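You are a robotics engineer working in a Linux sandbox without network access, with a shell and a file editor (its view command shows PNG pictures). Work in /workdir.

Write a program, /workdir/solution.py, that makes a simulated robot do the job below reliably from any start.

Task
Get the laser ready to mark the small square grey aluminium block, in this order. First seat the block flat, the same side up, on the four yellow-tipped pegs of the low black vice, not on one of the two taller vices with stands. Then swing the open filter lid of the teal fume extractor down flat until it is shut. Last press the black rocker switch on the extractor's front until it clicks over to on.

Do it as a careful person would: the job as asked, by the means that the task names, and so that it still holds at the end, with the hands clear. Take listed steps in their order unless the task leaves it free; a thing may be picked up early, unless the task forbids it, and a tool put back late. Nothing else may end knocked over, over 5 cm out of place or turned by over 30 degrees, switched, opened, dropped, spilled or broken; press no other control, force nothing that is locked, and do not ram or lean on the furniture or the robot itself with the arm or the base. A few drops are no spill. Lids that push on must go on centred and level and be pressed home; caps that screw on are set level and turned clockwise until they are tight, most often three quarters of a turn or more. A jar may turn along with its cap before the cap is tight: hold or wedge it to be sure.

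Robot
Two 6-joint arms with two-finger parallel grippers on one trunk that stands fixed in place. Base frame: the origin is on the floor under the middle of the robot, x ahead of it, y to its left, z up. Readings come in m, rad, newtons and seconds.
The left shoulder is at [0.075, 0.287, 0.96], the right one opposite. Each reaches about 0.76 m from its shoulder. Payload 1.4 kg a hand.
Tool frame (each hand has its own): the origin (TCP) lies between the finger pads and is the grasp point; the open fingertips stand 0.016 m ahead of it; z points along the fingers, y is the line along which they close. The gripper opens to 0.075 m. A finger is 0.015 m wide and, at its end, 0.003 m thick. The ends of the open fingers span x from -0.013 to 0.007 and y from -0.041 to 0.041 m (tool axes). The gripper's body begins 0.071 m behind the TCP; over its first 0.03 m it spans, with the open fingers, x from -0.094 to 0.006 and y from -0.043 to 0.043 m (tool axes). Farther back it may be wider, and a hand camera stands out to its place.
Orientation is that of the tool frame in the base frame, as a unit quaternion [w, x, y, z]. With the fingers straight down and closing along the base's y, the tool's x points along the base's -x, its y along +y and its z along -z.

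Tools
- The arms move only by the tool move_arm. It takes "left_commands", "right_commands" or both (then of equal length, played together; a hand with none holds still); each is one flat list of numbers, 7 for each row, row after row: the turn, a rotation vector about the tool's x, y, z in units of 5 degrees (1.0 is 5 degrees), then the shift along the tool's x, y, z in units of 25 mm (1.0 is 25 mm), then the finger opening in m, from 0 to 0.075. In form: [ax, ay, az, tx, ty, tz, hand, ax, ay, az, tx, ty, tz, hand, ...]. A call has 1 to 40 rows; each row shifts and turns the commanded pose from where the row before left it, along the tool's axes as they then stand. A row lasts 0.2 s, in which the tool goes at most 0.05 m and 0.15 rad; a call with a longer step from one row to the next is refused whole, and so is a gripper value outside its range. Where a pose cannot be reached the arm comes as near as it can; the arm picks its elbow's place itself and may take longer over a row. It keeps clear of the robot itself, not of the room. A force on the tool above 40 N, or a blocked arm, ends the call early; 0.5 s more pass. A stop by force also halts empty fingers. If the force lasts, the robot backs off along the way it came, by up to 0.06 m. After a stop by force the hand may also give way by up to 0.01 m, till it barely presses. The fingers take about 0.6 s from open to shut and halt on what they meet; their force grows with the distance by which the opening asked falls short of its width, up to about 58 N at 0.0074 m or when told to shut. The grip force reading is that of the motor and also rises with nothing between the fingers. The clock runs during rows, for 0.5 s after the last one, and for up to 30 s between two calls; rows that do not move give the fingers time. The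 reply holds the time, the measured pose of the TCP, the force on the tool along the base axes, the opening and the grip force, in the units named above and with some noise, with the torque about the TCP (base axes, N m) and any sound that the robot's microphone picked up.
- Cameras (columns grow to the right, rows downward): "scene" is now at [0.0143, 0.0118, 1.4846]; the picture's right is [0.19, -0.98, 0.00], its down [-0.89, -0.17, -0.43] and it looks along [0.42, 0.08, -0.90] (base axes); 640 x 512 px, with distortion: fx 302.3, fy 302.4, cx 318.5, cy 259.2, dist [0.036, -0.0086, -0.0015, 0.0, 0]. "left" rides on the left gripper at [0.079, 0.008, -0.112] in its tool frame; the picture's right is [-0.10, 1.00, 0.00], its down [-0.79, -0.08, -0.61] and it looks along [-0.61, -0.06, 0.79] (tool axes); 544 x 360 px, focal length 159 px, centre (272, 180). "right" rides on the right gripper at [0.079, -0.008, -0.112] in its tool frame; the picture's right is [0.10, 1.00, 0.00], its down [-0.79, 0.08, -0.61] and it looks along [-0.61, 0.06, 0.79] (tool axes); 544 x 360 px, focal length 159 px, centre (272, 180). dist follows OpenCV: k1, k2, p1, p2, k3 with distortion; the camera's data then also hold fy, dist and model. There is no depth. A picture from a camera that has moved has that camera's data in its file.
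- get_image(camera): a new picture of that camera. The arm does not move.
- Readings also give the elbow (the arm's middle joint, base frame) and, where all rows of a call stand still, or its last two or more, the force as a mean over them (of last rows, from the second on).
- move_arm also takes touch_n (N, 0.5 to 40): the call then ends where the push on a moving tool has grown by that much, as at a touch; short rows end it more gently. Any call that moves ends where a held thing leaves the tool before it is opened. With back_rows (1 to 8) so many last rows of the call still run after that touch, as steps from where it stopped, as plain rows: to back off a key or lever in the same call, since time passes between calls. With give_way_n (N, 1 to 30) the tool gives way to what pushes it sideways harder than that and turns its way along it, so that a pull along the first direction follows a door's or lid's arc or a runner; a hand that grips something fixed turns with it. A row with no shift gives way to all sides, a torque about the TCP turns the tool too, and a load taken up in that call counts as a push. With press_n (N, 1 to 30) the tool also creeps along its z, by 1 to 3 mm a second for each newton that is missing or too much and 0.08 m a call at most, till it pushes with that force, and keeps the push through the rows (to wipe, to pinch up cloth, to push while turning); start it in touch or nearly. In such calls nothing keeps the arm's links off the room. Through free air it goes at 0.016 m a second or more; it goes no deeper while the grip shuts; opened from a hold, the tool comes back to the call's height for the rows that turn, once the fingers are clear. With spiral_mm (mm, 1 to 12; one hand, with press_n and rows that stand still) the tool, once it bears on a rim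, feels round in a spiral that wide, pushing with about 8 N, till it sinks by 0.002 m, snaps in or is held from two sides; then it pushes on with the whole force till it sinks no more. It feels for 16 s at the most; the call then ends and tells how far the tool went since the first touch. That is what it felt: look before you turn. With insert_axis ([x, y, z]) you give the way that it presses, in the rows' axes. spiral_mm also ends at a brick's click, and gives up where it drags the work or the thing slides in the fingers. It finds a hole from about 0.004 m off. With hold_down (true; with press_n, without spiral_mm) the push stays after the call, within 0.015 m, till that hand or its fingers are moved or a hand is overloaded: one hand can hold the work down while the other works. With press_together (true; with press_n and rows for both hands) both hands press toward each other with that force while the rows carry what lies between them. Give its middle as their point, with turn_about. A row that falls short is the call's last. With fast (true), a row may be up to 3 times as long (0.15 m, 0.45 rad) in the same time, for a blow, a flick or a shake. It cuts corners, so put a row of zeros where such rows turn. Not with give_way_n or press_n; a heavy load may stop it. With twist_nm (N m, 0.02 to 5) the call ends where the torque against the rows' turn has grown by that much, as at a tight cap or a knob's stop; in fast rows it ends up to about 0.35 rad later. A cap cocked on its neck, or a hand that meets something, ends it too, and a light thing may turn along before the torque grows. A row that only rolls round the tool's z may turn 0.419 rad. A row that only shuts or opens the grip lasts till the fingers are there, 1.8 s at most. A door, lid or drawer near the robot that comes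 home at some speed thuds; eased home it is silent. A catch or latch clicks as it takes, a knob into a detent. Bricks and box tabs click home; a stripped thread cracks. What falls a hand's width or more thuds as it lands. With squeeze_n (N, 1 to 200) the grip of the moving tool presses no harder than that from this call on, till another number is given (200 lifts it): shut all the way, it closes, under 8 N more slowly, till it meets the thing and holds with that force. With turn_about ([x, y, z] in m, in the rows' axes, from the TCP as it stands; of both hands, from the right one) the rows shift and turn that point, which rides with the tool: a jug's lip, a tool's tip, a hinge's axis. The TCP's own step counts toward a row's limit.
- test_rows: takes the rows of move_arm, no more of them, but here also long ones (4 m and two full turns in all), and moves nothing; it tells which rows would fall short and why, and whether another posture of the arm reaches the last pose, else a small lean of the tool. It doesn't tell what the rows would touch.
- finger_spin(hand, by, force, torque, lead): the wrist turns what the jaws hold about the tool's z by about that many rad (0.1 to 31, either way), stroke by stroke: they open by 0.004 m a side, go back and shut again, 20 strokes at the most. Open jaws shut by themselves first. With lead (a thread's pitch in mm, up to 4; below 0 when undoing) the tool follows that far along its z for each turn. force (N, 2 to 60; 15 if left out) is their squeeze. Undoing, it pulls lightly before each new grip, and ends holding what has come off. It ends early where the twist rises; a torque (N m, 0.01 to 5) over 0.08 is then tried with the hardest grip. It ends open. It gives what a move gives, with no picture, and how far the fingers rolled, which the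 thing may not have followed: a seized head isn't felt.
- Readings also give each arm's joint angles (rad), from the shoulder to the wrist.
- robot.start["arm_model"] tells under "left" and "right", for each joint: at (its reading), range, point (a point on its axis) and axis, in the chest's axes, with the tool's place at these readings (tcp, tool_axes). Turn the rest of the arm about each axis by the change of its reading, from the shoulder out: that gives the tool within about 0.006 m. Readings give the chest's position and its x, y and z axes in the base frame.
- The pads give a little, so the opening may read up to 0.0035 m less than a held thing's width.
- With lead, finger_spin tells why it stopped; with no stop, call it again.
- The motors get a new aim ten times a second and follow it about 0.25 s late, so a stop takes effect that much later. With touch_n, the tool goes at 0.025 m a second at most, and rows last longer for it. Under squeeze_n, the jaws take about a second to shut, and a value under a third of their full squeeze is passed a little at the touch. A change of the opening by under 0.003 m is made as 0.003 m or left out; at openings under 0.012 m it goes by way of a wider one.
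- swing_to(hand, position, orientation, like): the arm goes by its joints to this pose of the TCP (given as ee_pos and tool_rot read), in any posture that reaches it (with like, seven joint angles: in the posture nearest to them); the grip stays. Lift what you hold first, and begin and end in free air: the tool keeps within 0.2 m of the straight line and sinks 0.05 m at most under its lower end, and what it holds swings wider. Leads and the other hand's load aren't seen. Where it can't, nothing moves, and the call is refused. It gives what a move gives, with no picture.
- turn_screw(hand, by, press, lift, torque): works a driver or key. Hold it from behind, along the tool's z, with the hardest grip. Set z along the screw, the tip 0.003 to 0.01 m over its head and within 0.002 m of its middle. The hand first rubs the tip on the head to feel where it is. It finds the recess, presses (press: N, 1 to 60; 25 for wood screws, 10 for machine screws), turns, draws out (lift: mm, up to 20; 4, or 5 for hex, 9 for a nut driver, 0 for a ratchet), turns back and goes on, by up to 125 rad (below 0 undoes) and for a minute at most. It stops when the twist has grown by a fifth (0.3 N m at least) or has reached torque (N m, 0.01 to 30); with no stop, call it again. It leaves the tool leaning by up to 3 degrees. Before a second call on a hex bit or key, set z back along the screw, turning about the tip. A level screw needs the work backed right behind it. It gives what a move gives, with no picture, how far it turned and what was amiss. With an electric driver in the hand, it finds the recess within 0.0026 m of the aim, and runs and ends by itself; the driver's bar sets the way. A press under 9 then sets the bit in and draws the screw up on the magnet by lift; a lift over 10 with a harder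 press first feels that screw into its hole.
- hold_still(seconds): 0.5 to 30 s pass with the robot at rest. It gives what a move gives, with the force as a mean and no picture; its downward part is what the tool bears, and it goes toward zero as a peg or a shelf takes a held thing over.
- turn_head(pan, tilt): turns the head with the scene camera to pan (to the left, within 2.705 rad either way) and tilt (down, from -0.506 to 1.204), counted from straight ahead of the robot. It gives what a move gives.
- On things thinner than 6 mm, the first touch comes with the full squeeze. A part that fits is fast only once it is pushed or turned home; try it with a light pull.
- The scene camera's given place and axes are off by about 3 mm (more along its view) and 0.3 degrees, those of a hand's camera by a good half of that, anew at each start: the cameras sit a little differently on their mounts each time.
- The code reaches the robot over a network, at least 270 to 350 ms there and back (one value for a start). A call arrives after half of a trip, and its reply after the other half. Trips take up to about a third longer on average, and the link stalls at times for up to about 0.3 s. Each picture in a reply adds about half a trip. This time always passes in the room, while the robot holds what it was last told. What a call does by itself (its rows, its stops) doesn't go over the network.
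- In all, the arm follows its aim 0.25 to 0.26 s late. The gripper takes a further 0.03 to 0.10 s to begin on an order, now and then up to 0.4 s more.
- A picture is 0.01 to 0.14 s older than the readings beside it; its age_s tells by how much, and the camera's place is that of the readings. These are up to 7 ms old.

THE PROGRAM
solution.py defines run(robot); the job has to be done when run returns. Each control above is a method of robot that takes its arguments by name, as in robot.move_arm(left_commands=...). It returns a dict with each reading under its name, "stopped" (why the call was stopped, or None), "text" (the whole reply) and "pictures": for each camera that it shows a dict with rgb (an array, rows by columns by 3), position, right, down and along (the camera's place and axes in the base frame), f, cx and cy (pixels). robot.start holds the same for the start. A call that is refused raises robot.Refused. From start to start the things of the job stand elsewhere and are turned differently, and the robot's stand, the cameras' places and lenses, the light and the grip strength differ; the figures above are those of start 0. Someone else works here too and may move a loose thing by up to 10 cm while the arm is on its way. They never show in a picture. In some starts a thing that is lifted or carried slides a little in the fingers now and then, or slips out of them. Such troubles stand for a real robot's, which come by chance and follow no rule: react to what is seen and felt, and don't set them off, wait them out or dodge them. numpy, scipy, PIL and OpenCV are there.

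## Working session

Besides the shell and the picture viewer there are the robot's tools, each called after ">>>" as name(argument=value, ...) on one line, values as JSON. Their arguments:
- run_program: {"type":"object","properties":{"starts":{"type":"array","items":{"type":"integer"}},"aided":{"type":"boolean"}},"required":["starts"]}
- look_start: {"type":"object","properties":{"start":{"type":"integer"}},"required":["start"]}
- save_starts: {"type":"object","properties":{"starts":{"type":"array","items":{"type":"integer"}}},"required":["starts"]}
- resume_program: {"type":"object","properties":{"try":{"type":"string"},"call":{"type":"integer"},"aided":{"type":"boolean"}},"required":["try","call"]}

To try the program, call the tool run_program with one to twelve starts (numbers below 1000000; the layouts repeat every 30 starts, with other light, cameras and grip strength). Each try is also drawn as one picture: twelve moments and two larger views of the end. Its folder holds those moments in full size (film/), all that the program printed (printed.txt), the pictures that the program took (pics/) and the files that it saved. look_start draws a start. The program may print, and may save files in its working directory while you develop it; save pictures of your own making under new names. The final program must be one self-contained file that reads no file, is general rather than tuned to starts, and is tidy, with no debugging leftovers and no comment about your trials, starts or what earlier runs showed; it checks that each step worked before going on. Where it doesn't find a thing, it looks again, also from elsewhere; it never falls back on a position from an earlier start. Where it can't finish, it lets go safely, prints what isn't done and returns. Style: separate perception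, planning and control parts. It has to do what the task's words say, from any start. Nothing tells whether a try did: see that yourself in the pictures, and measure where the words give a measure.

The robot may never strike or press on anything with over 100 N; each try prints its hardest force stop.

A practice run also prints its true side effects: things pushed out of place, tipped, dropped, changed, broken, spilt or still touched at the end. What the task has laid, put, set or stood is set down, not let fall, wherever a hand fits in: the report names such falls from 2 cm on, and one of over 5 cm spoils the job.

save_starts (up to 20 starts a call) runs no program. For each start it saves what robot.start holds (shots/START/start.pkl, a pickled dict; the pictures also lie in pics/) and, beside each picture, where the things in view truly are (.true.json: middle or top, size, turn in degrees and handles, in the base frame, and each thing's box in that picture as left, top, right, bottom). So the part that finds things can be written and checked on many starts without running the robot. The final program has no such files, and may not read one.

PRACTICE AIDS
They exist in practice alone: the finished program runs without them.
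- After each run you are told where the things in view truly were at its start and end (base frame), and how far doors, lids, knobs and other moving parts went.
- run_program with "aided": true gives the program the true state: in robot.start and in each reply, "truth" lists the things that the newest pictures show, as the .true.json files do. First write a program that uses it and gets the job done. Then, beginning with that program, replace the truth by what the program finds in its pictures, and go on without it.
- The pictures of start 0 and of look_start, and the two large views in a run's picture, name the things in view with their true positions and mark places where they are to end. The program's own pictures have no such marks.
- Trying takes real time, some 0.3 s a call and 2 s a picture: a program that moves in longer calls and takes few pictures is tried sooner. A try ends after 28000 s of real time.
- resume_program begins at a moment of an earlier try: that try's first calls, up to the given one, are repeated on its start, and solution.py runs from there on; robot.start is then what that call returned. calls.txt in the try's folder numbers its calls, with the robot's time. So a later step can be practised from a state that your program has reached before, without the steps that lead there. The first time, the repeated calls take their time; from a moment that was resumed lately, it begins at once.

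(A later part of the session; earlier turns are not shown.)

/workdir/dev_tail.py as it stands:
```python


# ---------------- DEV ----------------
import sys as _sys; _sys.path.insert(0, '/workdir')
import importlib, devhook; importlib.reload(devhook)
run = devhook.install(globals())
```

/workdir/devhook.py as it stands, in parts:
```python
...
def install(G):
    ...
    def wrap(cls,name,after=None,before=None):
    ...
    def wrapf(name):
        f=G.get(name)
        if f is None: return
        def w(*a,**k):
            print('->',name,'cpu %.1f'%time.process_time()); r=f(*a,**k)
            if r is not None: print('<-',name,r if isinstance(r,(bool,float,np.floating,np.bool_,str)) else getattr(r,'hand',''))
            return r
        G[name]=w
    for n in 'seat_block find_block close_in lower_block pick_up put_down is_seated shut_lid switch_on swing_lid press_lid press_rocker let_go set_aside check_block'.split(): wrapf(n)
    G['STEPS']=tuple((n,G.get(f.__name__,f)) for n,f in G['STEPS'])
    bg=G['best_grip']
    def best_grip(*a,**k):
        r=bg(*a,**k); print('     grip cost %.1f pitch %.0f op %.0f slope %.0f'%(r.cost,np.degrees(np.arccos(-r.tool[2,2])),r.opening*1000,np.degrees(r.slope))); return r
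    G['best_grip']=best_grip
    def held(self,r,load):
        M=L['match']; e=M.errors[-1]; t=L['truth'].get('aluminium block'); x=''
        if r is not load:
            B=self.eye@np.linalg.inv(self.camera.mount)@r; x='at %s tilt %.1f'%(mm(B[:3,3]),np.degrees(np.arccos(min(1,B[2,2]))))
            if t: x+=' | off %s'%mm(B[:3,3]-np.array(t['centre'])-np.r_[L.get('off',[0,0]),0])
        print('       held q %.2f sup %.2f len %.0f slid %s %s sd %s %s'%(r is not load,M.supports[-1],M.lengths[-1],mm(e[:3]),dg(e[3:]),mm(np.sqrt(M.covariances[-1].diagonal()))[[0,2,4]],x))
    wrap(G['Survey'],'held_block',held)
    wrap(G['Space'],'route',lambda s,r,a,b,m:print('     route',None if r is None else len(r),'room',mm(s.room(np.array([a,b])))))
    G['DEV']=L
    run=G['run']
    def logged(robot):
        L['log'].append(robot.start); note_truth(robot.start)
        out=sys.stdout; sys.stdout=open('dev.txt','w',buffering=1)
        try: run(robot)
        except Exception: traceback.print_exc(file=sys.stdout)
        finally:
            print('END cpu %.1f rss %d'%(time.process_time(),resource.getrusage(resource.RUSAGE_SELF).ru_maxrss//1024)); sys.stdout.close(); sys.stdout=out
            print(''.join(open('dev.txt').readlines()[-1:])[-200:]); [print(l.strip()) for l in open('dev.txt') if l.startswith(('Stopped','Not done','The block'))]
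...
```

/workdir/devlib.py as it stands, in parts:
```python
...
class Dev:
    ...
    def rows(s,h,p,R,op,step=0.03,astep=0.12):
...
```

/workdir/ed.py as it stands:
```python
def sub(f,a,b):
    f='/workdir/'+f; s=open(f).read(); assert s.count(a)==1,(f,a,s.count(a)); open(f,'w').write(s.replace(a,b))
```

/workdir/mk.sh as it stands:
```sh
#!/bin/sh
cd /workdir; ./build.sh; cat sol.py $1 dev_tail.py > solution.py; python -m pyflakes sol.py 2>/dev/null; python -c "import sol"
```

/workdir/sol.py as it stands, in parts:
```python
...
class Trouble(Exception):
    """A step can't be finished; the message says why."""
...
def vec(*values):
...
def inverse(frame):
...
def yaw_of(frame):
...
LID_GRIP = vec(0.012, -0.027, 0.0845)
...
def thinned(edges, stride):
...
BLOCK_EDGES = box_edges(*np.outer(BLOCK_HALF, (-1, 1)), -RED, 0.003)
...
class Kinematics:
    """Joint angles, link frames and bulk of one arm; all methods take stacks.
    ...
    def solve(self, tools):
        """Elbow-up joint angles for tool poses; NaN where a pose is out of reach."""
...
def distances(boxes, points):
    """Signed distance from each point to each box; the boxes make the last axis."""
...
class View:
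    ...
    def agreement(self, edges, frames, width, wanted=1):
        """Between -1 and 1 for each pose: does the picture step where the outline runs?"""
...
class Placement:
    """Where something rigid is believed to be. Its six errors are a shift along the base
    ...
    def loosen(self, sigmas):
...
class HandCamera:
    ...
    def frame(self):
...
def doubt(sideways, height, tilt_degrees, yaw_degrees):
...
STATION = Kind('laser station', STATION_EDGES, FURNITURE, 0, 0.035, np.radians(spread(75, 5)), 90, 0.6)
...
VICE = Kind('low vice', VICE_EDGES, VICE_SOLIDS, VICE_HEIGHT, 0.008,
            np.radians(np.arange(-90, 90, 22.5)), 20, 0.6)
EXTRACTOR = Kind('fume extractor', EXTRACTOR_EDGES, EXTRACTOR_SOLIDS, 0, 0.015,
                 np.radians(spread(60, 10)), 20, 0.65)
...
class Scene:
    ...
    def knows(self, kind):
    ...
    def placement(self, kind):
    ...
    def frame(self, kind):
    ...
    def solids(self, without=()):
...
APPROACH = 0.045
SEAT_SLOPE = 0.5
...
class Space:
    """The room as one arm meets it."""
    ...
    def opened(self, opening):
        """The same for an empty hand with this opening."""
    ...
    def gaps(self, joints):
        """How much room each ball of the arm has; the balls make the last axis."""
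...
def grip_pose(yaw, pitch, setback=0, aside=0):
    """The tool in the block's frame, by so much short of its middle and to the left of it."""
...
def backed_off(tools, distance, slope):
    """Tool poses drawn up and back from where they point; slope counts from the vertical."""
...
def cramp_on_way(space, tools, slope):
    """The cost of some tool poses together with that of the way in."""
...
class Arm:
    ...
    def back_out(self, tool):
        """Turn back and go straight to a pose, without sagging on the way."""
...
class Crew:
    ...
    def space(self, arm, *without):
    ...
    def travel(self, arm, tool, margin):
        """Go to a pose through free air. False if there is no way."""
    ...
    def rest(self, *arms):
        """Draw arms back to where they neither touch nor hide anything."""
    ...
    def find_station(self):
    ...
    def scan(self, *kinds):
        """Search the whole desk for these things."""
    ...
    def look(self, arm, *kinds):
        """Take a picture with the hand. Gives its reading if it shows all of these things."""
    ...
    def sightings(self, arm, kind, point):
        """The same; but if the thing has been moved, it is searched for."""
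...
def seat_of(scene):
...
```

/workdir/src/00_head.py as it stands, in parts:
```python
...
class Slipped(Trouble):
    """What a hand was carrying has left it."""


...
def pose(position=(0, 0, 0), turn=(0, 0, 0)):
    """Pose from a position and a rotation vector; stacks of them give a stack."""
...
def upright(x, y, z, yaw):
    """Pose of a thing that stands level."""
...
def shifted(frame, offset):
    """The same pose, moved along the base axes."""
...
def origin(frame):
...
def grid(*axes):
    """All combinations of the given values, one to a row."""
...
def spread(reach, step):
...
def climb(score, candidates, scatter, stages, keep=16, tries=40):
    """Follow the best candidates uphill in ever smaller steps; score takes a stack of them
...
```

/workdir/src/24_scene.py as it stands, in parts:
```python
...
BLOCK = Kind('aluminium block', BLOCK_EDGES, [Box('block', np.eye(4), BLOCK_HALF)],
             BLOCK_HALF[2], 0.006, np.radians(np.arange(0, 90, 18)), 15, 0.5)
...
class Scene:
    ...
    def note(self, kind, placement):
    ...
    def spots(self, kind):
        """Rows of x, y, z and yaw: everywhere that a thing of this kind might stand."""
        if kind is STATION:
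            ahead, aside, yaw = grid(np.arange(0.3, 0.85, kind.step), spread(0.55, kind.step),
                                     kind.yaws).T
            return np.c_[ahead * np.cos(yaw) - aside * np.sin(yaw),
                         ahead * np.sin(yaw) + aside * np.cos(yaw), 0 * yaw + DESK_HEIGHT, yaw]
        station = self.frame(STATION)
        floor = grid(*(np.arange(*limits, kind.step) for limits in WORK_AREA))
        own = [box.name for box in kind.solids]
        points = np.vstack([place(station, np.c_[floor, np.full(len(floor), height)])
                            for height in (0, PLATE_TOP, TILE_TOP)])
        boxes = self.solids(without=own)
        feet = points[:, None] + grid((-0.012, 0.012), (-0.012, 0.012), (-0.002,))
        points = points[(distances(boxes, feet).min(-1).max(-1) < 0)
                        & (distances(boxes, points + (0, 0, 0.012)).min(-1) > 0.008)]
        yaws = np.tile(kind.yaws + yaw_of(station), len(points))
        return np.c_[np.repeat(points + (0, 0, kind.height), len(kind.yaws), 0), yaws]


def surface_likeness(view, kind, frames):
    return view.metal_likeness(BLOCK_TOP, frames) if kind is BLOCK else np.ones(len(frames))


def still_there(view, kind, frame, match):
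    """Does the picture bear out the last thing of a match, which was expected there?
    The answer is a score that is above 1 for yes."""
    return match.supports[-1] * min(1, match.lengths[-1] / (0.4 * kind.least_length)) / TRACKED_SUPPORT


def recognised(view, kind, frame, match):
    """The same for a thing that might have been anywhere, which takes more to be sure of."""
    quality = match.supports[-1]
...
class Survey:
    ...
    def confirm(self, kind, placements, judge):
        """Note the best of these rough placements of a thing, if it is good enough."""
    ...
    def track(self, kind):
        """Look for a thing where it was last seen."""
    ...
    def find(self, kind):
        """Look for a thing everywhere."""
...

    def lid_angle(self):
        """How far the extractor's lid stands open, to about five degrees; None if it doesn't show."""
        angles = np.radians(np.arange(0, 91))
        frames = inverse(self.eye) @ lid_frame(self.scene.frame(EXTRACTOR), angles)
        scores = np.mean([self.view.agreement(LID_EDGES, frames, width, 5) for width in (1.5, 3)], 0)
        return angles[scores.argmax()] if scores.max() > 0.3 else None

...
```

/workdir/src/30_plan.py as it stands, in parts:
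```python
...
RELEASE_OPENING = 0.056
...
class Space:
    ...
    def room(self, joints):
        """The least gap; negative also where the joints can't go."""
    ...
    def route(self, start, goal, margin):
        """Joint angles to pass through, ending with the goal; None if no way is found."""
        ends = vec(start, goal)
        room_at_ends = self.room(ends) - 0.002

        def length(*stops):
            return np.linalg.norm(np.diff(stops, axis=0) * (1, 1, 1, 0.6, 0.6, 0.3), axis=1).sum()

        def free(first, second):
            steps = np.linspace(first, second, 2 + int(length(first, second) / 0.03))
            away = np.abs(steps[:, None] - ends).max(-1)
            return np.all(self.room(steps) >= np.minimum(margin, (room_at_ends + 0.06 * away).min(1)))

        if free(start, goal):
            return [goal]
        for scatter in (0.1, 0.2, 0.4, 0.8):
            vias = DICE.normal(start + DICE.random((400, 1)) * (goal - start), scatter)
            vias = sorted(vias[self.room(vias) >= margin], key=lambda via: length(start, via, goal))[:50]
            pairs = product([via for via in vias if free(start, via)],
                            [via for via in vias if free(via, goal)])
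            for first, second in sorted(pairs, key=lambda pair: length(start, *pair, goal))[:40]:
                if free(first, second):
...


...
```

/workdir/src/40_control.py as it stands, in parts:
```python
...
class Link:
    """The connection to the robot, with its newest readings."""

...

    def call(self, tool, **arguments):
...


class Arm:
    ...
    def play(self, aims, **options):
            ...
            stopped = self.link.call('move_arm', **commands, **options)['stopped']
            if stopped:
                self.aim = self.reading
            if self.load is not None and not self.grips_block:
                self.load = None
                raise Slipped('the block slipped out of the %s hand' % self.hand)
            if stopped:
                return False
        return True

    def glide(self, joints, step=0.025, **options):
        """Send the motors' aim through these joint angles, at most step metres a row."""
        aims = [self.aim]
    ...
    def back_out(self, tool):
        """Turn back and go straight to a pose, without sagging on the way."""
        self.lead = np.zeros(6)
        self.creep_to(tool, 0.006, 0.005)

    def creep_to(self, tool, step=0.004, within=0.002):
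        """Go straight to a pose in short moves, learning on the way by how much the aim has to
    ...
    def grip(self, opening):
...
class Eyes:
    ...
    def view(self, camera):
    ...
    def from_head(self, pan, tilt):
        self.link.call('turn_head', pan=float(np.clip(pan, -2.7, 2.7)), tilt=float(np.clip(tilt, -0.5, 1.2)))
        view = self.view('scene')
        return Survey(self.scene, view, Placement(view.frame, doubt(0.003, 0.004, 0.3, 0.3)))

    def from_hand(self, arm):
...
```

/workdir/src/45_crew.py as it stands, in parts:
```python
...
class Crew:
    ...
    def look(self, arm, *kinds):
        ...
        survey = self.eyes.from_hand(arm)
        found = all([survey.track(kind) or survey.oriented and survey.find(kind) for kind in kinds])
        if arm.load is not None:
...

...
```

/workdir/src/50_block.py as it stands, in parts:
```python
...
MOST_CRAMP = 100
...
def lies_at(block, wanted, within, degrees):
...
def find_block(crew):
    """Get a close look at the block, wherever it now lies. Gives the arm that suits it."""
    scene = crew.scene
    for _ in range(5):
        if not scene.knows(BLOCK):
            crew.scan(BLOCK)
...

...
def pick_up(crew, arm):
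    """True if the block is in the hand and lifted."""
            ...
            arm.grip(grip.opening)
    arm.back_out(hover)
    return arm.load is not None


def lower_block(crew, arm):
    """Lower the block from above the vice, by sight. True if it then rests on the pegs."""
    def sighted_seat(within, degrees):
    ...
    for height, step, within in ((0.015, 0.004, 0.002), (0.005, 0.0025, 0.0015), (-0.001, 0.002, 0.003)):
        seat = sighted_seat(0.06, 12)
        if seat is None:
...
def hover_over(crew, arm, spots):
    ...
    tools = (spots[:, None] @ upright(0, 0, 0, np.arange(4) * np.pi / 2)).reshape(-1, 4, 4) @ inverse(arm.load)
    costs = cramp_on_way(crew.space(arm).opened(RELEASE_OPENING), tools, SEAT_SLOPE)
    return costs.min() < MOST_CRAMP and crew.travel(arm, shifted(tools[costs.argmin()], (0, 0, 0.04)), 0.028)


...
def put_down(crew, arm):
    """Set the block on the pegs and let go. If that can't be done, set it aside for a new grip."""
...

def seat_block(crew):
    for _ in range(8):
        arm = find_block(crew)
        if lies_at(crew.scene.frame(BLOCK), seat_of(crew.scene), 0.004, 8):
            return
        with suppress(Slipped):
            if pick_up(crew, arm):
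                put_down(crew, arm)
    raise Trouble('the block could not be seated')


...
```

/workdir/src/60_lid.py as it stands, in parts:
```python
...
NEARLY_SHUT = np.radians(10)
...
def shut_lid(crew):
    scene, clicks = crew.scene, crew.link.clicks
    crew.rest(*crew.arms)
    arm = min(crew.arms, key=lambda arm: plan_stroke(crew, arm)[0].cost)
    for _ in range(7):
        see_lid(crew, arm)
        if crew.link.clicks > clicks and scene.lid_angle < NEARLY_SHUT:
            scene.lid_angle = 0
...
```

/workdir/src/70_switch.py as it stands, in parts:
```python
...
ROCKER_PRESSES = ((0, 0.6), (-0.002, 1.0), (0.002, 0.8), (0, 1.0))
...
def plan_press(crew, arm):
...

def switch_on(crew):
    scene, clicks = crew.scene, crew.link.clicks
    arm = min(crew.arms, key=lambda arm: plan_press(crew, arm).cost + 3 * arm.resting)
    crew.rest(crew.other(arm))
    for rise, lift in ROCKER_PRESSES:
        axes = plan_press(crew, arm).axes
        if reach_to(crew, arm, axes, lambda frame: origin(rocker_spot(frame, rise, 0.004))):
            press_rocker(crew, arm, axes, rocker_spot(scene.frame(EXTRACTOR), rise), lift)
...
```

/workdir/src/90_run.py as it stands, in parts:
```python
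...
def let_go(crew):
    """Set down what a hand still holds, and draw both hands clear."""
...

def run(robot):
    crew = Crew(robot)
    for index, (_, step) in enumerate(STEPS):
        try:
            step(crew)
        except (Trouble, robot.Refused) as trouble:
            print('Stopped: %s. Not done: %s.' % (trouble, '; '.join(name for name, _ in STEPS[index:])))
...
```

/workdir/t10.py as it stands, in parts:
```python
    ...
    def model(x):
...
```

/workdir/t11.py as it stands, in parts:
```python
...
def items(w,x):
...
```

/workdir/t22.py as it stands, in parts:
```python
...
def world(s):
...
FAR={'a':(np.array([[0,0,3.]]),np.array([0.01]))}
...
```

```bash
cd /workdir && cat > t42.py <<'E'
from t22 import *
np.set_printoptions(linewidth=220,precision=0,suppress=True)
for s in [10,26,27,0]:
    st,W,sc,B=world(s); k=Kinematics('left',st); seat=seat_of(sc); h=yaw_of(sc.frame(STATION))
    for pitch in (25,35,42,50,60):
        sp=Space(k,sc.solids(),h,FAR,0.04,None)
        tools=seat@grip_pose(np.arange(4)*np.pi/2,np.radians(pitch)); c=cramp_on_way(sp.opened(0.056),tools,0.5); tool=tools[c.argmin()]
        sp.load=inverse(tool)@seat; out=[]
        for d,sl in ((0.04,0),(0.03,0),(0.022,0),(0.045,0.5),(0.05,0.7),(0.035,0.5)):
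            q=k.solve(backed_off(tool,d,sl)); g=sp.gaps(q); names=[n for n,(c_,r) in k.parts(q,0.04).items() for _ in r]+['load']*27
            parts=k.parts(q,0.04); cen=np.concatenate([c_ for c_,_ in parts.values()]); i=g.argmin()
            out.append('%3.0f %-7s %-10s'%(g.min()*1000,names[i][:7],sp.boxes[distances(sp.boxes,cen[i]).argmin()].name if i<len(cen) else ''))
        print(s,pitch,'%5.1f'%c.min(),' | '.join(out))
E
python t42.py
```

```text
10 25  23.4  11 palm    tray clamp |   6 camera  tray stop  |  -2 camera  tray stop  |   1 palm    tray clamp |   1 palm    tray clamp |   4 palm    tray clamp
10 35   3.7 -15 wrist   laser head |  -7 wrist   lens       |  -7 wrist   lens       |  -2 wrist   laser head |   8 wrist   laser head |   1 wrist   laser head
10 42   0.5   2 wrist   laser head |   8 wrist   laser head |  13 wrist   lens       |  21 wrist   laser head |  25 camera  board      |  21 wrist   laser head
10 50   0.5  28 wrist   laser head |  30 load               |  22 load               |  18 camera  board      |   8 camera  board      |  21 camera  board     
10 60   0.8  35 camera  board      |  30 load               |  22 load               |  14 camera  board      |   3 camera  board      |  19 camera  board     
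26 25   3.0  -1 wrist   laser head |   0 wrist   lens       |   1 wrist   lens       |  -1 wrist   laser head |  -0 wrist   laser head |   2 wrist   lens      
26 35   0.8  -2 wrist   laser head |   4 wrist   laser head |  10 wrist   laser head |   5 wrist   laser head |  12 wrist   laser head |   7 wrist   laser head
26 42   0.5   8 wrist   laser head |  14 wrist   laser head |  19 wrist   laser head |  23 wrist   laser head |  32 wrist   laser head |  23 wrist   laser head
26 50   0.4  31 wrist   laser head |  30 load               |  22 load               |  39 load               |  38 load               |  31 load              
26 60   0.5  40 load               |  30 load               |  22 load               |  39 load               |  38 load               |  31 load              
27 25   3.0  -1 wrist   laser head |   0 wrist   lens       |   1 wrist   lens       |  -1 wrist   laser head |  -0 wrist   laser head |   2 wrist   lens      
27 35   0.8  -2 wrist   laser head |   4 wrist   laser head |  10 wrist   laser head |   5 wrist   laser head |  12 wrist   laser head |   7 wrist   laser head
27 42   0.5   8 wrist   laser head |  14 wrist   laser head |  19 wrist   laser head |  23 wrist   laser head |  32 wrist   laser head |  24 wrist   laser head
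27 50   0.4  31 wrist   laser head |  30 load               |  22 load               |  39 load               |  38 load               |  31 load              
27 60   0.5  40 load               |  30 load               |  22 load               |  39 load               |  38 load               |  31 load              
0 25  20.1 -10 wrist   lens       | -10 wrist   lens       | -10 wrist   lens       |  -9 wrist   laser head |  -8 wrist   laser head |  -7 wrist   lens      
0 35   2.0 -10 wrist   laser head |  -3 wrist   laser head |   3 wrist   lens       |  -1 wrist   laser head |   7 wrist   laser head |   2 wrist   laser head
0 42   0.5   3 wrist   laser head |   9 wrist   laser head |  15 wrist   laser head |  20 wrist   laser head |  29 wrist   laser head |  20 wrist   laser head
0 50   0.5  28 wrist   laser head |  30 load               |  22 load               |  39 load               |  38 load               |  31 load              
0 60   0.6  40 load               |  30 load               |  22 load               |  39 load               |  38 load               |  31 load              
```

```bash
cd /workdir && cp -r src src_023 && cat > e1.py <<'E'
from ed import sub
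# A: route uses gaps
sub('src/30_plan.py',"room_at_ends = self.room(ends) - 0.002","room_at_ends = self.gaps(ends).min(-1) - 0.002")
sub('src/30_plan.py',"""            return np.all(self.room(steps) >= np.minimum(margin, (room_at_ends + 0.06 * away).min(1)))
""","""            needed = np.minimum(margin, (room_at_ends + 0.06 * away).min(1))
            return np.all(self.gaps(steps).min(-1) >= needed)
""")
# C: slips
sub('src/00_head.py','''    """What a hand was carrying has left it."""
''','''    """The block has left the hand that carried it; block is the pose it would have had."""

    def __init__(self, block):
        super().__init__('the block slipped out of the hand')
        self.block = block
''')
sub('src/40_control.py',"""            if stopped:
                self.aim = self.reading
            if self.load is not None and not self.grips_block:
                self.load = None
                raise Slipped('the block slipped out of the %s hand' % self.hand)
            if stopped:
                return False
        return True
""","""            if stopped:
                self.aim = self.reading
                self.link.call('hold_still', seconds=0.8)
            if self.load is not None and not self.grips_block:
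                load, self.load = self.load, None
                self.grip(RELEASE_OPENING)
                raise Slipped(self.tool @ load)
            if stopped:
                return False
        return True
""")
sub('src/40_control.py','''        """Turn back and go straight to a pose, without sagging on the way."""
        self.lead = np.zeros(6)
''','''        """Turn back and go to a pose, rising first so that nothing is dragged along."""
        self.lead = -self.lead
        self.creep_to(shifted(self.tool, (0, 0, 0.005)), 0.005, 0.003)
''')
# D: fallen block
sub('src/24_scene.py','''        return np.c_[np.repeat(points + (0, 0, kind.height), len(kind.yaws), 0), yaws]
''','''        return np.c_[np.repeat(points + (0, 0, kind.height), len(kind.yaws), 0), yaws]

    def perches(self, points):
        """Those of the points at which the block's middle could rest, level or aslant."""
        boxes = self.solids(without=['block'])
        return points[(distances(boxes, points).min(-1) > 0.005)
                      & (distances(boxes, points - (0, 0, 0.012)).min(-1) < 0.006)]

    def note_fall(self, block):
        """The block has fallen from this pose: expect it on whatever is below."""
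        drops = np.outer(np.arange(-0.02, 0.4, 0.002), (0, 0, 1))
        perches = self.perches(origin(block) - drops)
        if len(perches):
            self.note(BLOCK, Placement(upright(*perches[:4][-1], yaw_of(block)), doubt(0.004, 0.002, 8, 8)))
''')
sub('src/24_scene.py','''    def lid_angle(self):
''','''    def find_fallen(self):
        """Look for the block, lying at any slant, round the place where it was expected."""
        around = grid(spread(0.04, 0.008), spread(0.04, 0.008), np.arange(-0.09, 0.02, 0.006))
        points = self.scene.perches(origin(self.scene.frame(BLOCK)) + around)
        turns = grid(spread(0.4, 0.4), spread(0.4, 0.4), BLOCK.yaws - np.pi / 4)
        edges, to_camera = thinned(BLOCK_EDGES, 2), inverse(self.eye)

        def score(rows, width):
            frames = to_camera @ pose(rows[:, :3], rows[:, 3:])
            return self.view.agreement(edges, frames, width, 6) + surface_likeness(self.view, BLOCK, frames)

        candidates = np.c_[np.repeat(points, len(turns), 0), np.tile(turns, (len(points), 1))]
        summits, _ = climb(score, candidates, np.diag(doubt(0.004, 0.003, 10, 9)), (4, 3, 3, 2, 2, 1.5), 60)
        frames = pose(summits[:6, :3], summits[:6, 3:])
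        return self.confirm(BLOCK, [Placement(frame, doubt(0.004, 0.004, 8, 8)) for frame in frames], recognised)

    def locate(self, kind):
        """Look for a thing where it was, then wherever else it may have got to."""
        return self.track(kind) or self.oriented and (self.find(kind) or kind is BLOCK and self.find_fallen())

    def lid_angle(self):
''')
sub('src/45_crew.py',"found = all([survey.track(kind) or survey.oriented and survey.find(kind) for kind in kinds])","found = all([survey.locate(kind) for kind in kinds])")
E
python e1.py && ./build.sh && python -c "import sol" && sed -n 1,40p t40.py; ls runs/023_start10; tail -5 runs/023_start10/calls.txt
```

```text
import resource,time,sys,tracemalloc,pickle
import sol
from sol import *
import t22
def m(name,f):
    tracemalloc.start(); t=time.process_time(); r=f(); print('%-12s peak %4.0f MB  %.2f s  rss %d'%(name,tracemalloc.get_traced_memory()[1]/1e6,time.process_time()-t,resource.getrusage(resource.RUSAGE_SELF).ru_maxrss//1024)); tracemalloc.stop(); return r
st,W,sc,B=t22.world(9)
class R: start=st
c=Crew(R); c.scene=c.eyes.scene=sc; sc.note(BLOCK,Placement(B,doubt(.001,.001,1,1))); a,b=c.arms
print(len(sc.solids()),'boxes')
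m('grip',lambda:plan_grip(c,a).cost)
m('spots',lambda:sc.spots(BLOCK))
m('stroke',lambda:plan_stroke(c,b))
m('press',lambda:plan_press(c,b))
v=m('view',lambda:View(st['pictures']['scene']))
s=m('survey',lambda:Survey(sc,v,Placement(v.frame,doubt(.003,.004,.3,.3))))
for k in (BLOCK,VICE,EXTRACTOR,STATION): print(m(k.name[:10],lambda:s.find(k)))
calls.txt
dev.txt
film
film.png
fits.pkl
log.pkl
pics
printed.txt
solution.py
83 110.8 s move_arm
84 111.9 s move_arm
85 112.9 s move_arm
86 116.5 s move_arm
87 125.8 s move_arm
```

```bash
cd /workdir && cat > e2.py <<'E'
from ed import sub
sub('src/50_block.py',"""    arm.back_out(hover)
    return arm.load is not None
""","""    arm.back_out(hover)
    if arm.load is not None:
        crew.look(arm)
    return arm.load is not None
""")
sub('src/50_block.py',"seat = sighted_seat(0.06, 12)","seat = sighted_seat(0.08, 15)")
sub('src/50_block.py',"""    costs = cramp_on_way(crew.space(arm).opened(RELEASE_OPENING), tools, SEAT_SLOPE)
    return costs.min() < MOST_CRAMP and crew.travel(arm, shifted(tools[costs.argmin()], (0, 0, 0.04)), 0.028)
""","""    space = crew.space(arm)
    costs = cramp_on_way(space.opened(RELEASE_OPENING), tools, SEAT_SLOPE)
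    hovers = backed_off(tools[costs.argmin()], APPROACH, vec(0, 0.35, 0.7))
    hover = hovers[space.room(arm.model.solve(hovers)).clip(max=0.025).argmax()]
    return costs.min() < MOST_CRAMP and crew.travel(arm, hover, 0.028)
""")
sub('src/50_block.py',"""def seat_block(crew):
    for _ in range(8):
        arm = find_block(crew)
        if lies_at(crew.scene.frame(BLOCK), seat_of(crew.scene), 0.004, 8):
            return
        with suppress(Slipped):
            if pick_up(crew, arm):
                put_down(crew, arm)
    raise Trouble('the block could not be seated')
""",'''def is_seated(crew, arm):
    """Does the block lie flat on the middle of the pegs? In doubt, both are seen in one picture."""
    def lies_within(distance, degrees):
        return lies_at(crew.scene.frame(BLOCK), seat_of(crew.scene), distance, degrees)

    if lies_within(0.02, 15) and not lies_within(0.004, 8):
        for kind in (VICE, BLOCK):
            crew.scene.placement(kind).loosen(doubt(0.005, 0, 0, 2))
        crew.look(arm, VICE, BLOCK)
    return lies_within(0.005, 8)


def seat_block(crew):
    for _ in range(10):
        arm = find_block(crew)
        if is_seated(crew, arm):
            return
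        try:
            if pick_up(crew, arm):
                put_down(crew, arm)
        except Slipped as slip:
            crew.scene.note_fall(slip.block)
    raise Trouble('the block could not be seated')
''')
# clicks counted per step, and a second try of a step
sub('src/60_lid.py',"""    scene, clicks = crew.scene, crew.link.clicks
    crew.rest(*crew.arms)
""","""    scene = crew.scene
    crew.rest(*crew.arms)
""")
sub('src/60_lid.py',"if crew.link.clicks > clicks and scene.lid_angle < NEARLY_SHUT:","if crew.link.clicks and scene.lid_angle < NEARLY_SHUT:")
sub('src/70_switch.py',"""    scene, clicks = crew.scene, crew.link.clicks
    arm = min(""","""    scene = crew.scene
    arm = min(""")
sub('src/70_switch.py',"""    for rise, lift in ROCKER_PRESSES:
        axes = plan_press(crew, arm).axes
""","""    for rise, lift in ROCKER_PRESSES:
        axes = plan_press(crew, arm).axes
""")
E
python e2.py; grep -n "clicks" src/*.py
```

```text
src/40_control.py:12:        self.clicks = 0
src/40_control.py:18:        self.clicks += str(reply.get('heard')).count('click')
src/60_lid.py:71:    """Push the lid round its hinge, no harder than it takes, to an angle or until its catch clicks."""
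src/60_lid.py:72:    scene, clicks, force = crew.scene, crew.link.clicks, 0
src/60_lid.py:75:    while force <= MOST_FORCE and crew.link.clicks == clicks and not (end and angle < end + 0.1):
src/60_lid.py:93:        if crew.link.clicks and scene.lid_angle < NEARLY_SHUT:
src/70_switch.py:24:    tool, clicks = aimed(axes, origin(spot), FINGERTIP), crew.link.clicks
src/70_switch.py:31:        if crew.link.clicks > clicks or depth > 0.012 or abs(aside) > 0.007 or rise > 0.01:
src/70_switch.py:45:        if (crew.link.clicks - clicks) % 2:
```

```bash
cd /workdir && cat > e3.py <<'E'
from ed import sub
sub('src/70_switch.py',"""def switch_on(crew):
    scene = crew.scene
""",'''def switch_on(crew):
    """The rocker starts at off, and each click takes it over to its other side."""
    scene = crew.scene
''')
sub('src/70_switch.py',"""    for rise, lift in ROCKER_PRESSES:
        axes = plan_press(crew, arm).axes
""","""    for attempt, (rise, lift) in enumerate(ROCKER_PRESSES):
        if crew.link.clicks % 2:
            break
        if attempt:
            any(crew.sightings(arm, EXTRACTOR, LID_GRIP))
        axes = plan_press(crew, arm).axes
""")
sub('src/70_switch.py',"""        if (crew.link.clicks - clicks) % 2:
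            return
        any(crew.sightings(arm, EXTRACTOR, LID_GRIP))
    raise Trouble('the rocker did not click over')
""","""    if not crew.link.clicks % 2:
        raise Trouble('the rocker did not click over')
""")
sub('src/90_run.py','''def run(robot):
''','''def carry_out(crew, step):
    """Do one step. After a mishap, draw back and try it once more."""
    crew.link.clicks = 0
    try:
        step(crew)
    except Trouble:
        let_go(crew)
        step(crew)


def run(robot):
''')
sub('src/90_run.py',"""            step(crew)
        except (Trouble, robot""","""            carry_out(crew, step)
        except (Trouble, robot""")
sub('src/40_control.py','''    """The connection to the robot, with its newest readings."""''','''    """The connection to the robot, with its newest readings and a count of the clicks heard."""''')
sub('devhook.py',"for n in 'seat_block ","for n in 'carry_out seat_block ")
sub('devhook.py',"""    wrap(G['Survey'],'held_block',held)
""","""    wrap(G['Survey'],'held_block',held)
    wrap(G['Survey'],'find_fallen',lambda s,r:print('-> fallen',r,L['truth'].get('aluminium block')))
    wrap(G['Scene'],'note_fall',lambda s,r,b:print('-> SLIP',mm(b[:3,3]),mm(s.frame(G['BLOCK'])[:3,3]) if s.knows(G['BLOCK']) else None))
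""")
E
python e3.py; sed -i "s/for n in 'carry_out seat_block /for n in 'seat_block /" devhook.py
cat > x_fall.py <<'E'


def _fall(crew):
    crew.find_station(); crew.rest(*crew.arms); crew.find_station(); crew.scan(EXTRACTOR)
    crew.scene.note(VICE, Placement(upright(0.3765, 0.1726, 0.838, 0), doubt(0.003, 0.0003, 0.05, 2)))
    crew.scene.note_fall(seat_of(crew.scene) @ pose((-0.01, 0.005, 0.02)))
STEPS = (('fall', _fall), STEPS[1])
E
./mk.sh x_fall.py
```

```text
(no output)
```

>>> resume_program(try="023_start10", call=87, aided=true)

```text
start 10: the program ran to its end; ended at 126 s after 0 calls; force stops 0; side effects: none; picture: runs/024_start10/film.png
truly, at the start (base frame, m): aluminium block middle [0.366, 0.314, 0.76], turned 180.0 degrees; flat peg vice pegs top [0.37, 0.174, 0.824], turned -90.0 degrees; extractor filter lid middle [0.52, -0.301, 0.854], turned to 80.0 degrees (shut 0.0, open 88.0); extractor switch middle [0.476, -0.213, 0.804], turned to -12.0 degrees (shut -12.0, open 12.0); key strap middle [0.444, -0.346, 1.098]; flat peg vice screw middle [0.37, 0.127, 0.802], turned to 0.0 degrees (shut 0.0, open 360.0); laser key middle [0.422, -0.4, 1.113], turned to -0.0 degrees (shut 0.0, open 90.0); flat peg vice jaw middle [0.37, 0.154, 0.811], slid to -0.0 (shut -0.018, open 0.002); mouse click button middle [0.386, -0.227, 0.775], slid to -0.0 (shut 0.0, open 0.001); stop screw middle [0.312, -0.063, 0.779], turned -90.0 degrees; mouse menu button middle [0.383, -0.204, 0.775], slid to -0.0 (shut 0.0, open 0.001); flat peg vice middle [0.37, 0.172, 0.811], turned -90.0 degrees; wireless mouse middle [0.403, -0.214, 0.767], turned -83.0 degrees; emergency stop middle [0.419, -0.455, 1.116], slid to 0.0 (shut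 0.0, open 0.007); white backing tile middle [0.442, 0.106, 0.78], turned -90.0 degrees; tray side clamp middle [0.441, 0.259, 0.976], slid to 0.0 (shut 0.0, open 0.064)
truly, at the end (base frame, m): aluminium block middle [0.363, 0.173, 0.847], turned 180.0 degrees; flat peg vice pegs top [0.37, 0.174, 0.824], turned -90.0 degrees; extractor filter lid middle [0.52, -0.301, 0.854], turned to 80.0 degrees (shut 0.0, open 88.0); extractor switch middle [0.476, -0.213, 0.804], turned to -12.0 degrees (shut -12.0, open 12.0); key strap middle [0.444, -0.346, 1.098]; laptop tray middle [0.482, 0.462, 0.985], turned to -0.0 degrees (shut 0.0, open 40.0); tray side clamp middle [0.441, 0.259, 0.976], slid to 0.0 (shut 0.0, open 0.064); laser key middle [0.422, -0.4, 1.113], turned to -0.0 degrees (shut 0.0, open 90.0); lens locker door middle [0.406, 0.467, 0.827], turned to 0.0 degrees (shut 0.0, open 100.0); emergency stop middle [0.419, -0.455, 1.116], slid to 0.0 (shut 0.0, open 0.007); white plastic block middle [0.331, 0.418, 0.757], turned -90.0 degrees; spare key middle [0.481, -0.362, 1.174], turned -91.0 degrees; aluminium lens locker middle [0.473, 0.454, 0.831], turned -90.0 degrees; flat peg vice middle [0.37, 0.172, 0.811], turned -90.0 degrees; laser source button middle [0.435, -0.514, 1.117], slid to -0.0 (shut 0.0, open 0.003); tray side clamp middle [0.441, 0.665, 0.976], slid to 0.0 (shut 0.0, open 0.064)
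truly, parts that move: extractor filter lid turns from 0 (shut) to 88 (open) degrees: 80 at the start, 80 to 80 on the way, 80 at the end; extractor switch turns from -12 (shut) to 12 (open) degrees: -12 at the start, -12 to -12 on the way, -12 at the end; flat peg vice screw turns from 0 (shut) to 360 (open) degrees: 0 at the start, 0 to 0 on the way, -0 at the end; laser key turns from 0 (shut) to 90 (open) degrees: -0 at the start, -0 to -0 on the way, -0 at the end; flat peg vice jaw slides from -18 (shut) to 2 (open) mm: -0 at the start, -0 to -0 on the way, 0 at the end; mouse click button slides from 0 (shut) to 1 (open) mm: -0 at the start, -0 to -0 on the way, -0 at the end; mouse menu button slides from 0 (shut) to 1 (open) mm: -0 at the start, -0 to -0 on the way, -0 at the end; emergency stop slides from 0 (shut) to 7 (open) mm: 0 at the start, 0 to 0 on the way, 0 at the end
END cpu 0.7 rss 82
```

```bash
cd /workdir && cat runs/024_start10/dev.txt
```

```text
Traceback (most recent call last):
  File "/workdir/devhook.py", line 106, in logged
    try: run(robot)
         ~~~^^^^^^^
  File "solution.py", line 1782, in run
    crew = Crew(robot)
  File "/workdir/devhook.py", line 12, in w
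    r=f(self,*a,**k)
  File "solution.py", line 1335, in __init__
    self.eyes = Eyes(self.link, self.arms, self.scene)
                ~~~~^^^^^^^^^^^^^^^^^^^^^^^^^^^^^^^^^^
  File "solution.py", line 1298, in __init__
    self.head_place = vec(*link.readings['pictures']['scene']['position'])
                           ~~~~~~~~~~~~~~~~~~~~~~~~~^^^^^^^^^
KeyError: 'scene'
END cpu 0.7 rss 82
```

```bash
cd /workdir && python - <<'E'
from ed import sub
sub('src/40_control.py',"""        self.head_place = vec(*link.readings['pictures']['scene']['position'])
        self.station_pan = None
""","""        self.head_place = self.station_pan = None
""")
sub('src/40_control.py',"""        view = self.view('scene')
""","""        view = self.view('scene')
        self.head_place = origin(view.frame)
""")
E
./mk.sh x_fall.py
```

```text
(no output)
```

>>> resume_program(try="023_start10", call=87, aided=true)

```text
start 10: the program ran to its end; ended at 245 s after 89 calls; force stops 0; side effects: none; picture: runs/025_start10/film.png
truly, at the start (base frame, m): aluminium block middle [0.366, 0.314, 0.76], turned 180.0 degrees; flat peg vice pegs top [0.37, 0.174, 0.824], turned -90.0 degrees; extractor filter lid middle [0.52, -0.301, 0.854], turned to 80.0 degrees (shut 0.0, open 88.0); extractor switch middle [0.476, -0.213, 0.804], turned to -12.0 degrees (shut -12.0, open 12.0); key strap middle [0.444, -0.346, 1.098]; flat peg vice screw middle [0.37, 0.127, 0.802], turned to 0.0 degrees (shut 0.0, open 360.0); laser key middle [0.422, -0.4, 1.113], turned to -0.0 degrees (shut 0.0, open 90.0); flat peg vice jaw middle [0.37, 0.154, 0.811], slid to -0.0 (shut -0.018, open 0.002); mouse click button middle [0.386, -0.227, 0.775], slid to -0.0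 (shut 0.0, open 0.001); stop screw middle [0.312, -0.063, 0.779], turned -90.0 degrees; mouse menu button middle [0.383, -0.204, 0.775], slid to -0.0 (shut 0.0, open 0.001); flat peg vice middle [0.37, 0.172, 0.811], turned -90.0 degrees; wireless mouse middle [0.403, -0.214, 0.767], turned -83.0 degrees; emergency stop middle [0.419, -0.455, 1.116], slid to 0.0 (shut 0.0, open 0.007); white backing tile middle [0.442, 0.106, 0.78], turned -90.0 degrees; tray side clamp middle [0.441, 0.259, 0.976], slid to 0.0 (shut 0.0, open 0.064)
truly, at the end (base frame, m): aluminium block middle [0.368, 0.172, 0.848], turned -180.0 degrees; flat peg vice pegs top [0.37, 0.174, 0.824], turned -90.0 degrees; extractor filter lid middle [0.52, -0.301, 0.854], turned to 80.0 degrees (shut 0.0, open 88.0); extractor switch middle [0.476, -0.213, 0.804], turned to -12.0 degrees (shut -12.0, open 12.0); key strap middle [0.444, -0.346, 1.098]; laser key middle [0.422, -0.4, 1.113], turned to -0.0 degrees (shut 0.0, open 90.0); tray side clamp middle [0.441, 0.259, 0.976], slid to 0.0 (shut 0.0, open 0.064); laptop tray middle [0.482, 0.462, 0.985], turned to -0.0 degrees (shut 0.0, open 40.0); emergency stop middle [0.419, -0.455, 1.116], slid to 0.0 (shut 0.0, open 0.007); spare key middle [0.481, -0.362, 1.174], turned -91.0 degrees; lens locker door middle [0.406, 0.467, 0.827], turned to 0.0 degrees (shut 0.0, open 100.0); laser source button middle [0.435, -0.514, 1.117], slid to -0.0 (shut 0.0, open 0.003); white plastic block middle [0.331, 0.418, 0.757], turned -90.0 degrees; sheet clamp bar middle [0.478, -0.472, 1.166], turned -92.0 degrees; mouse click button middle [0.386, -0.227, 0.775], slid to -0.0 (shut 0.0, open 0.001); mouse menu button middle [0.383, -0.204, 0.775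], slid to -0.0 (shut 0.0, open 0.001)
truly, parts that move: extractor filter lid turns from 0 (shut) to 88 (open) degrees: 80 at the start, 80 to 80 on the way, 80 at the end; extractor switch turns from -12 (shut) to 12 (open) degrees: -12 at the start, -12 to -12 on the way, -12 at the end; flat peg vice screw turns from 0 (shut) to 360 (open) degrees: 0 at the start, 0 to 0 on the way, 0 at the end; laser key turns from 0 (shut) to 90 (open) degrees: -0 at the start, -0 to -0 on the way, -0 at the end; flat peg vice jaw slides from -18 (shut) to 2 (open) mm: -0 at the start, -0 to -0 on the way, -0 at the end; mouse click button slides from 0 (shut) to 1 (open) mm: -0 at the start, -0 to -0 on the way, -0 at the end; mouse menu button slides from 0 (shut) to 1 (open) mm: -0 at the start, -0 to -0 on the way, -0 at the end; emergency stop slides from 0 (shut) to 7 (open) mm: 0 at the start, 0 to 0 on the way, 0 at the end
END cpu 19.5 rss 138

The block is seated, the lid is shut and the extractor is on.
```

```bash
cd /workdir && cut -c1-230 runs/025_start10/dev.txt
```

```text
-> find_station cpu 0.5
       ok  laser station q 1.46 sup 0.88 len 309 at [448.6 105.7 750. ] yaw 0.1 tilt 0.0  next [0.84 0.43]
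     route 1 room [40. 64.]
   3 l rows 5 tool [ 276.8  380.6 1057.7] lag [ 0.6  1.9 -2.3] [0.  0.4 0.7] F [0.2, 0.0, -1.7] w 0.0/39N
     route 1 room [60.5 60.1]
   4 r rows 2 tool [ 286.  -260.4 1059.4] lag [-1.1 -0.1 -0.5] [-0.1  0.2  0. ] F [-0.4, 0.7, 1.0] w 75.0/0N
-> find_station cpu 2.1
       ok  laser station q 1.47 sup 0.88 len 319 at [448.7 105.7 750. ] yaw 0.1 tilt 0.0  next [0.86 0.43]
-> scan cpu 3.3
   8 PIC scene oriented True sup [0.88] len [325.] corr [0.  0.2 3.1] [ 0.1 -0.   0. ]
       ok  fume extractor q 1.45 sup 0.94 len 27 at [ 488.1 -212.7  750. ] yaw -4.8 tilt 0.0 | off [9.1 0.3] next [1.43 0.47]
-> SLIP [366.5 177.6 868. ] [366.5 177.6 848. ]
-> seat_block cpu 3.9
-> find_block cpu 3.9
     grip cost 1.1 pitch 42 op 66 slope 21
     grip cost 1.0 pitch 41 op 66 slope 23
     route 2 room [60.2 40.6]
   9 r rows 26 tool [314.6 175.5 955.1] lag [-0.  -2.   4.1] [-0.1  0.3 -0.1] F [-0.2, -4.8, -0.3] w 75.0/0N
  10 PIC hand oriented True sup [0.83 0.89] len [203.  50.] corr [ 5.9  1.  -1. ] [-1.9  0.3 -2.8]
       ok  aluminium block q 1.12 sup 0.59 len 44 at [361.8 173.5 846.1] yaw 1.5 tilt 6.1 | off [-1.2  0.5] yaw 1.5 
<- find_block right
-> is_seated cpu 7.9
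  11 PIC hand oriented True sup [0.85 0.88] len [206.  50.] corr [-0.1  0.  -0.1] [-0. -0.  0.]
       ok  low vice q 1.43 sup 0.76 len 37 at [376.5 172.6 838. ] yaw -0.0 tilt 0.0 | off [ 6.5 -1.4] yaw -0.0 
       ok  aluminium block q 1.28 sup 0.68 len 45 at [361.2 173.2 846.1] yaw 1.3 tilt 5.8 | off [-1.8  0.2] yaw 1.3 
<- is_seated False
-> pick_up cpu 8.1
     grip cost 1.1 pitch 41 op 66 slope 21
     route 1 room [39.3 30.4]
  12 r rows 4 tool [338.8 173.9 908.1] lag [-0.4  1.5  9.1] [-0.5 -0.5  0.4] F [-1.5, -0.7, 1.1] w 66.0/0N
-> close_in cpu 9.0
  13 PIC hand oriented True sup [0.86 0.81] len [223.  39.] corr [-2.3  1.2  1. ] [0.  0.2 0.1]
       ok  aluminium block q 1.18 sup 0.62 len 46 at [360.7 172.9 845.7] yaw 1.4 tilt 5.4 | off [-2.3 -0.1] yaw 1.4 
  24 r crept 11 calls to [347.1 172.4 877.3] miss [ 0.  -0.8 -2.2] [ 0.1  0.1 -0.1] F [1.0, 3.9, 0.6]
  25 PIC hand oriented True sup [0.81 0.77] len [217.  30.] corr [-0.1 -0.8 -0.7] [-0.   0.1 -0. ]
       NO  aluminium block q 0.78 sup 0.41 len 49 at [361.3 172.5 845.1] yaw 1.7 tilt 5.6 | off [-1.7 -0.5] yaw 1.7 
       NO  aluminium block q 0.56 sup 0.61 len 20 at [522.5 165.7 794. ] yaw 84.9 tilt 0.0 | off [159.5  -7.3] yaw -5.1 next [0.56 0.4 ]
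       ok  aluminium block q 1.90 sup 0.98 len 48 at [371.2 172.4 845.5] yaw -2.8 tilt 21.7 | off [ 8.2 -0.6] yaw -2.8 next [1.9  1.02]
-> fallen True {'name': 'aluminium block', 'centre': [0.363, 0.173, 0.847], 'size': [0.04, 0.04, 0.02], 'yaw': 180.0, 'tilt': 22, 'foot_top_z': [0.83, 0.863]}
<- close_in False
  27 r crept 2 calls to [347.  170.9 879.3] miss [-1.5 -0.5 -2.5] [ 0.1  0.1 -0.2] F [-2.0, -4.8, -1.1]
  31 r crept 4 calls to [339.2 172.6 899.1] miss [-0.2  0.1  1.9] [-0.4 -0.1  0.3] F [-2.5, -7.6, -1.9]
<- pick_up False
-> find_block cpu 10.6
     grip cost 1385.8 pitch 21 op 53 slope 19
     grip cost 1.6 pitch 61 op 66 slope 24
     route 1 room [28.6 46.4]
  32 r rows 4 tool [319.3 173.1 941.6] lag [ 0.1  0.7 -7.3] [ 0.3  0.6 -0.2] F [1.8, 4.7, -0.3] w 66.0/0N
  33 PIC hand oriented True sup [0.85 0.87] len [209.  48.] corr [ 2.  -0.6 -0.9] [-0.1 -0.2 -0. ]
       ok  aluminium block q 1.77 sup 0.94 len 37 at [371.  172.3 845.6] yaw -2.4 tilt 21.9 | off [ 8.  -0.7] yaw -2.4 
<- find_block right
-> is_seated cpu 12.7
<- is_seated False
-> pick_up cpu 12.7
     grip cost 1.6 pitch 61 op 66 slope 24
     route 1 room [45.1 23.6]
  34 r rows 4 tool [347.3 174.  902.3] lag [-0.7  0.7  5. ] [-0.5 -0.5  0.2] F [0.8, 2.4, 1.8] w 66.0/0N
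-> close_in cpu 13.5
  35 PIC hand oriented True sup [0.83 0.74] len [200.  31.] corr [-0.7  0.8  1.6] [-0.1  0.3  0.1]
       ok  aluminium block q 1.78 sup 0.94 len 42 at [371.8 172.3 845.5] yaw -2.3 tilt 21.9 | off [ 8.8 -0.7] yaw -2.3 
  43 r crept 8 calls to [358.  172.7 876.6] miss [ 0.2 -0.4 -0.5] [ 0.2 -0.   0.3] F [1.7, 5.0, 0.7]
  44 PIC hand oriented True sup [0.8  0.76] len [176.  29.] corr [-0.7  0.3 -0.4] [0.1 0.  0. ]
       ok  aluminium block q 1.83 sup 0.97 len 34 at [372.  172.2 845.6] yaw -2.4 tilt 21.9 | off [ 9.  -0.8] yaw -2.4 
  50 r crept 6 calls to [367.2 172.2 856.6] miss [-0.5  0.5  1. ] [-0.1  0.   0.1] F [-1.6, -2.3, 1.7]
  51 PIC hand oriented True sup [0.75 0.74] len [155.  29.] corr [-0.  -0.1  1. ] [-0.  -0.   0.1]
       ok  aluminium block q 1.84 sup 0.97 len 38 at [371.9 172.3 845.8] yaw -2.4 tilt 22.0 | off [ 8.9 -0.7] yaw -2.4 
<- close_in True
  52 r rows 3 tool [366.6 171.1 855.2] lag [-1.6  0.6  2.5] [-0.3  0.2  0.1] F [1.2, 5.1, 1.3] w 39.5/53N
  56 r crept 4 calls to [366.6 171.1 860.2] miss [-2.2  0.2 -2.1] [ 0.1  0.2 -0.2] F [-0.9, -4.7, -0.6]
  65 r crept 9 calls to [347.9 173.  897.7] miss [-0.4 -0.8 -0.7] [ 0.1  0.1 -0.1] F [-1.0, -4.2, -1.9]
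  66 PIC hand oriented True sup [0.82 0.76] len [188.  30.] corr [ 1.8 -1.7 -1.8] [ 0.  -0.3 -0.2]
       held q 1.00 sup 0.96 len 23 slid [-0.4  0.1 -0.8] [ 0.   0.6 -0. ] sd [ 1.6  1.6 72.6] at [354.4 170.3 886.6] tilt 22.5 | off [ 9.4  0.3 -1.4]
<- pick_up True
-> put_down cpu 14.4
     route 1 room [32.3 41. ]
  67 r rows 5 tool [367.1 170.8 884.9] lag [ -1.1  -1.8 -13.5] [ 0.7  1.2 -0.9] F [0.9, 2.8, -2.1] w 39.5/53N
-> lower_block cpu 14.4
  68 PIC hand oriented True sup [0.77 0.75] len [137.  30.] corr [1.4 0.6 0.1] [-0.1  0.2  0.2]
       ok  low vice q 1.37 sup 0.73 len 85 at [376.2 173.  838.1] yaw 0.1 tilt 0.0 | off [ 6.2 -1. ] yaw 0.1 
       held q 1.00 sup 0.97 len 35 slid [ 0.7 -0.  -0.7] [-0.   0.1 -0. ] sd [ 1.   1.7 11.4] at [375.4 171.5 878.6] tilt 1.7 | off [ 8.4  0.5 -0.4]
  72 r crept 4 calls to [369.2 172.9 869.3] miss [ 0.  -0.2  0.6] [-0.   0.2  0.1] F [0.7, -1.1, 0.4]
  73 PIC hand oriented True sup [0.77 0.72] len [131.  25.] corr [-0.3 -0.3 -0. ] [0.1 0.2 0. ]
       ok  low vice q 1.25 sup 0.66 len 84 at [375.7 173.1 838.2] yaw 0.0 tilt 0.0 | off [ 5.7 -0.9] yaw 0.0 
       held q 1.00 sup 0.97 len 36 slid [ 0.1  0.1 -0.4] [ 0.  -0.1 -0.1] sd [ 1.   1.7 11.2] at [375.4 172.7 863.7] tilt 0.3 | off [ 8.4 -0.3 -0.3]
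  78 r crept 5 calls to [369.2 172.9 859.2] miss [0.3 0.2 1.3] [-0.3 -0.   0.3] F [0.0, 0.1, 0.8]
  79 PIC hand oriented True sup [0.76 0.63] len [115.  18.] corr [-0.4  0.2 -0.2] [-0.   0.1  0.1]
       ok  low vice q 1.21 sup 0.64 len 83 at [375.3 173.1 838.3] yaw -0.2 tilt 0.0 | off [ 5.3 -0.9] yaw -0.2 
       held q 1.00 sup 0.96 len 23 slid [-0.2 -0.1  0.1] [-0.   0.2 -0. ] sd [ 1.8  1.7 74. ] at [375.9 173.6 854.3] tilt 0.5 | off [ 7.9 -0.4 -0.7]
  83 r crept 4 calls to [368.5 173.  853.2] miss [-0.1 -0.1 -0.1] [-0.  -0.3 -0. ] F [-0.8, -5.9, 1.3]
  84 PIC hand oriented True sup [0.76 0.58] len [116.  18.] corr [ 0.3 -0.3  0.7] [-0.1 -0.   0. ]
       ok  low vice q 1.10 sup 0.58 len 75 at [374.3 173.5 838.3] yaw -0.3 tilt 0.0 | off [ 4.3 -0.5] yaw -0.3 
       held q 1.00 sup 0.96 len 22 slid [ 0.  -0.2 -0.1] [-0.  -0.1 -0.1] sd [ 1.8  1.7 73.9] at [375.6 172.6 848. ] tilt 0.5 | off [7.6 0.6 0. ]
<- lower_block True
  85 r rows 3 tool [370.4 172.3 855. ] lag [-0.1 -1.3  1.9] [-0.2  0.3  0. ] F [-1.7, -5.3, 0.8] w 56.5/0N
  86 r rows 6 tool [349.9 169.3 881.5] lag [  0.8  -3.  -12.8] [ 0.3  0.7 -1.2] F [0.1, -6.6, -2.1] w 56.5/0N
-> find_block cpu 15.5
     grip cost 655.2 pitch 55 op 50 slope 25
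     grip cost 1.0 pitch 41 op 66 slope 18
     route 2 room [11.8 44.6]
  87 r rows 8 tool [325.  171.3 950. ] lag [ 1.9 -0.9 -1.2] [ 0.2 -0.4  0.3] F [-0.9, -1.5, -0.5] w 56.5/0N
  88 PIC hand oriented True sup [0.85 0.88] len [208.  48.] corr [-1.2  0.3 -0.1] [-0.1 -0.3 -0. ]
       ok  aluminium block q 1.43 sup 0.76 len 42 at [374.4 172.4 848.2] yaw -0.0 tilt 0.6 | off [6.4 0.4] yaw -0.0 
<- find_block right
-> is_seated cpu 17.9
<- is_seated True
The block is seated, the lid is shut and the extractor is on.
-> let_go cpu 17.9
     route 3 room [45.5 61.7]
  89 r rows 32 tool [ 285.6 -259.1 1059.4] lag [-0.8  1.  -0.1] [0.5 0.3 0.1] F [1.5, 2.0, 2.4] w 56.5/0N
END cpu 19.5 rss 138
```

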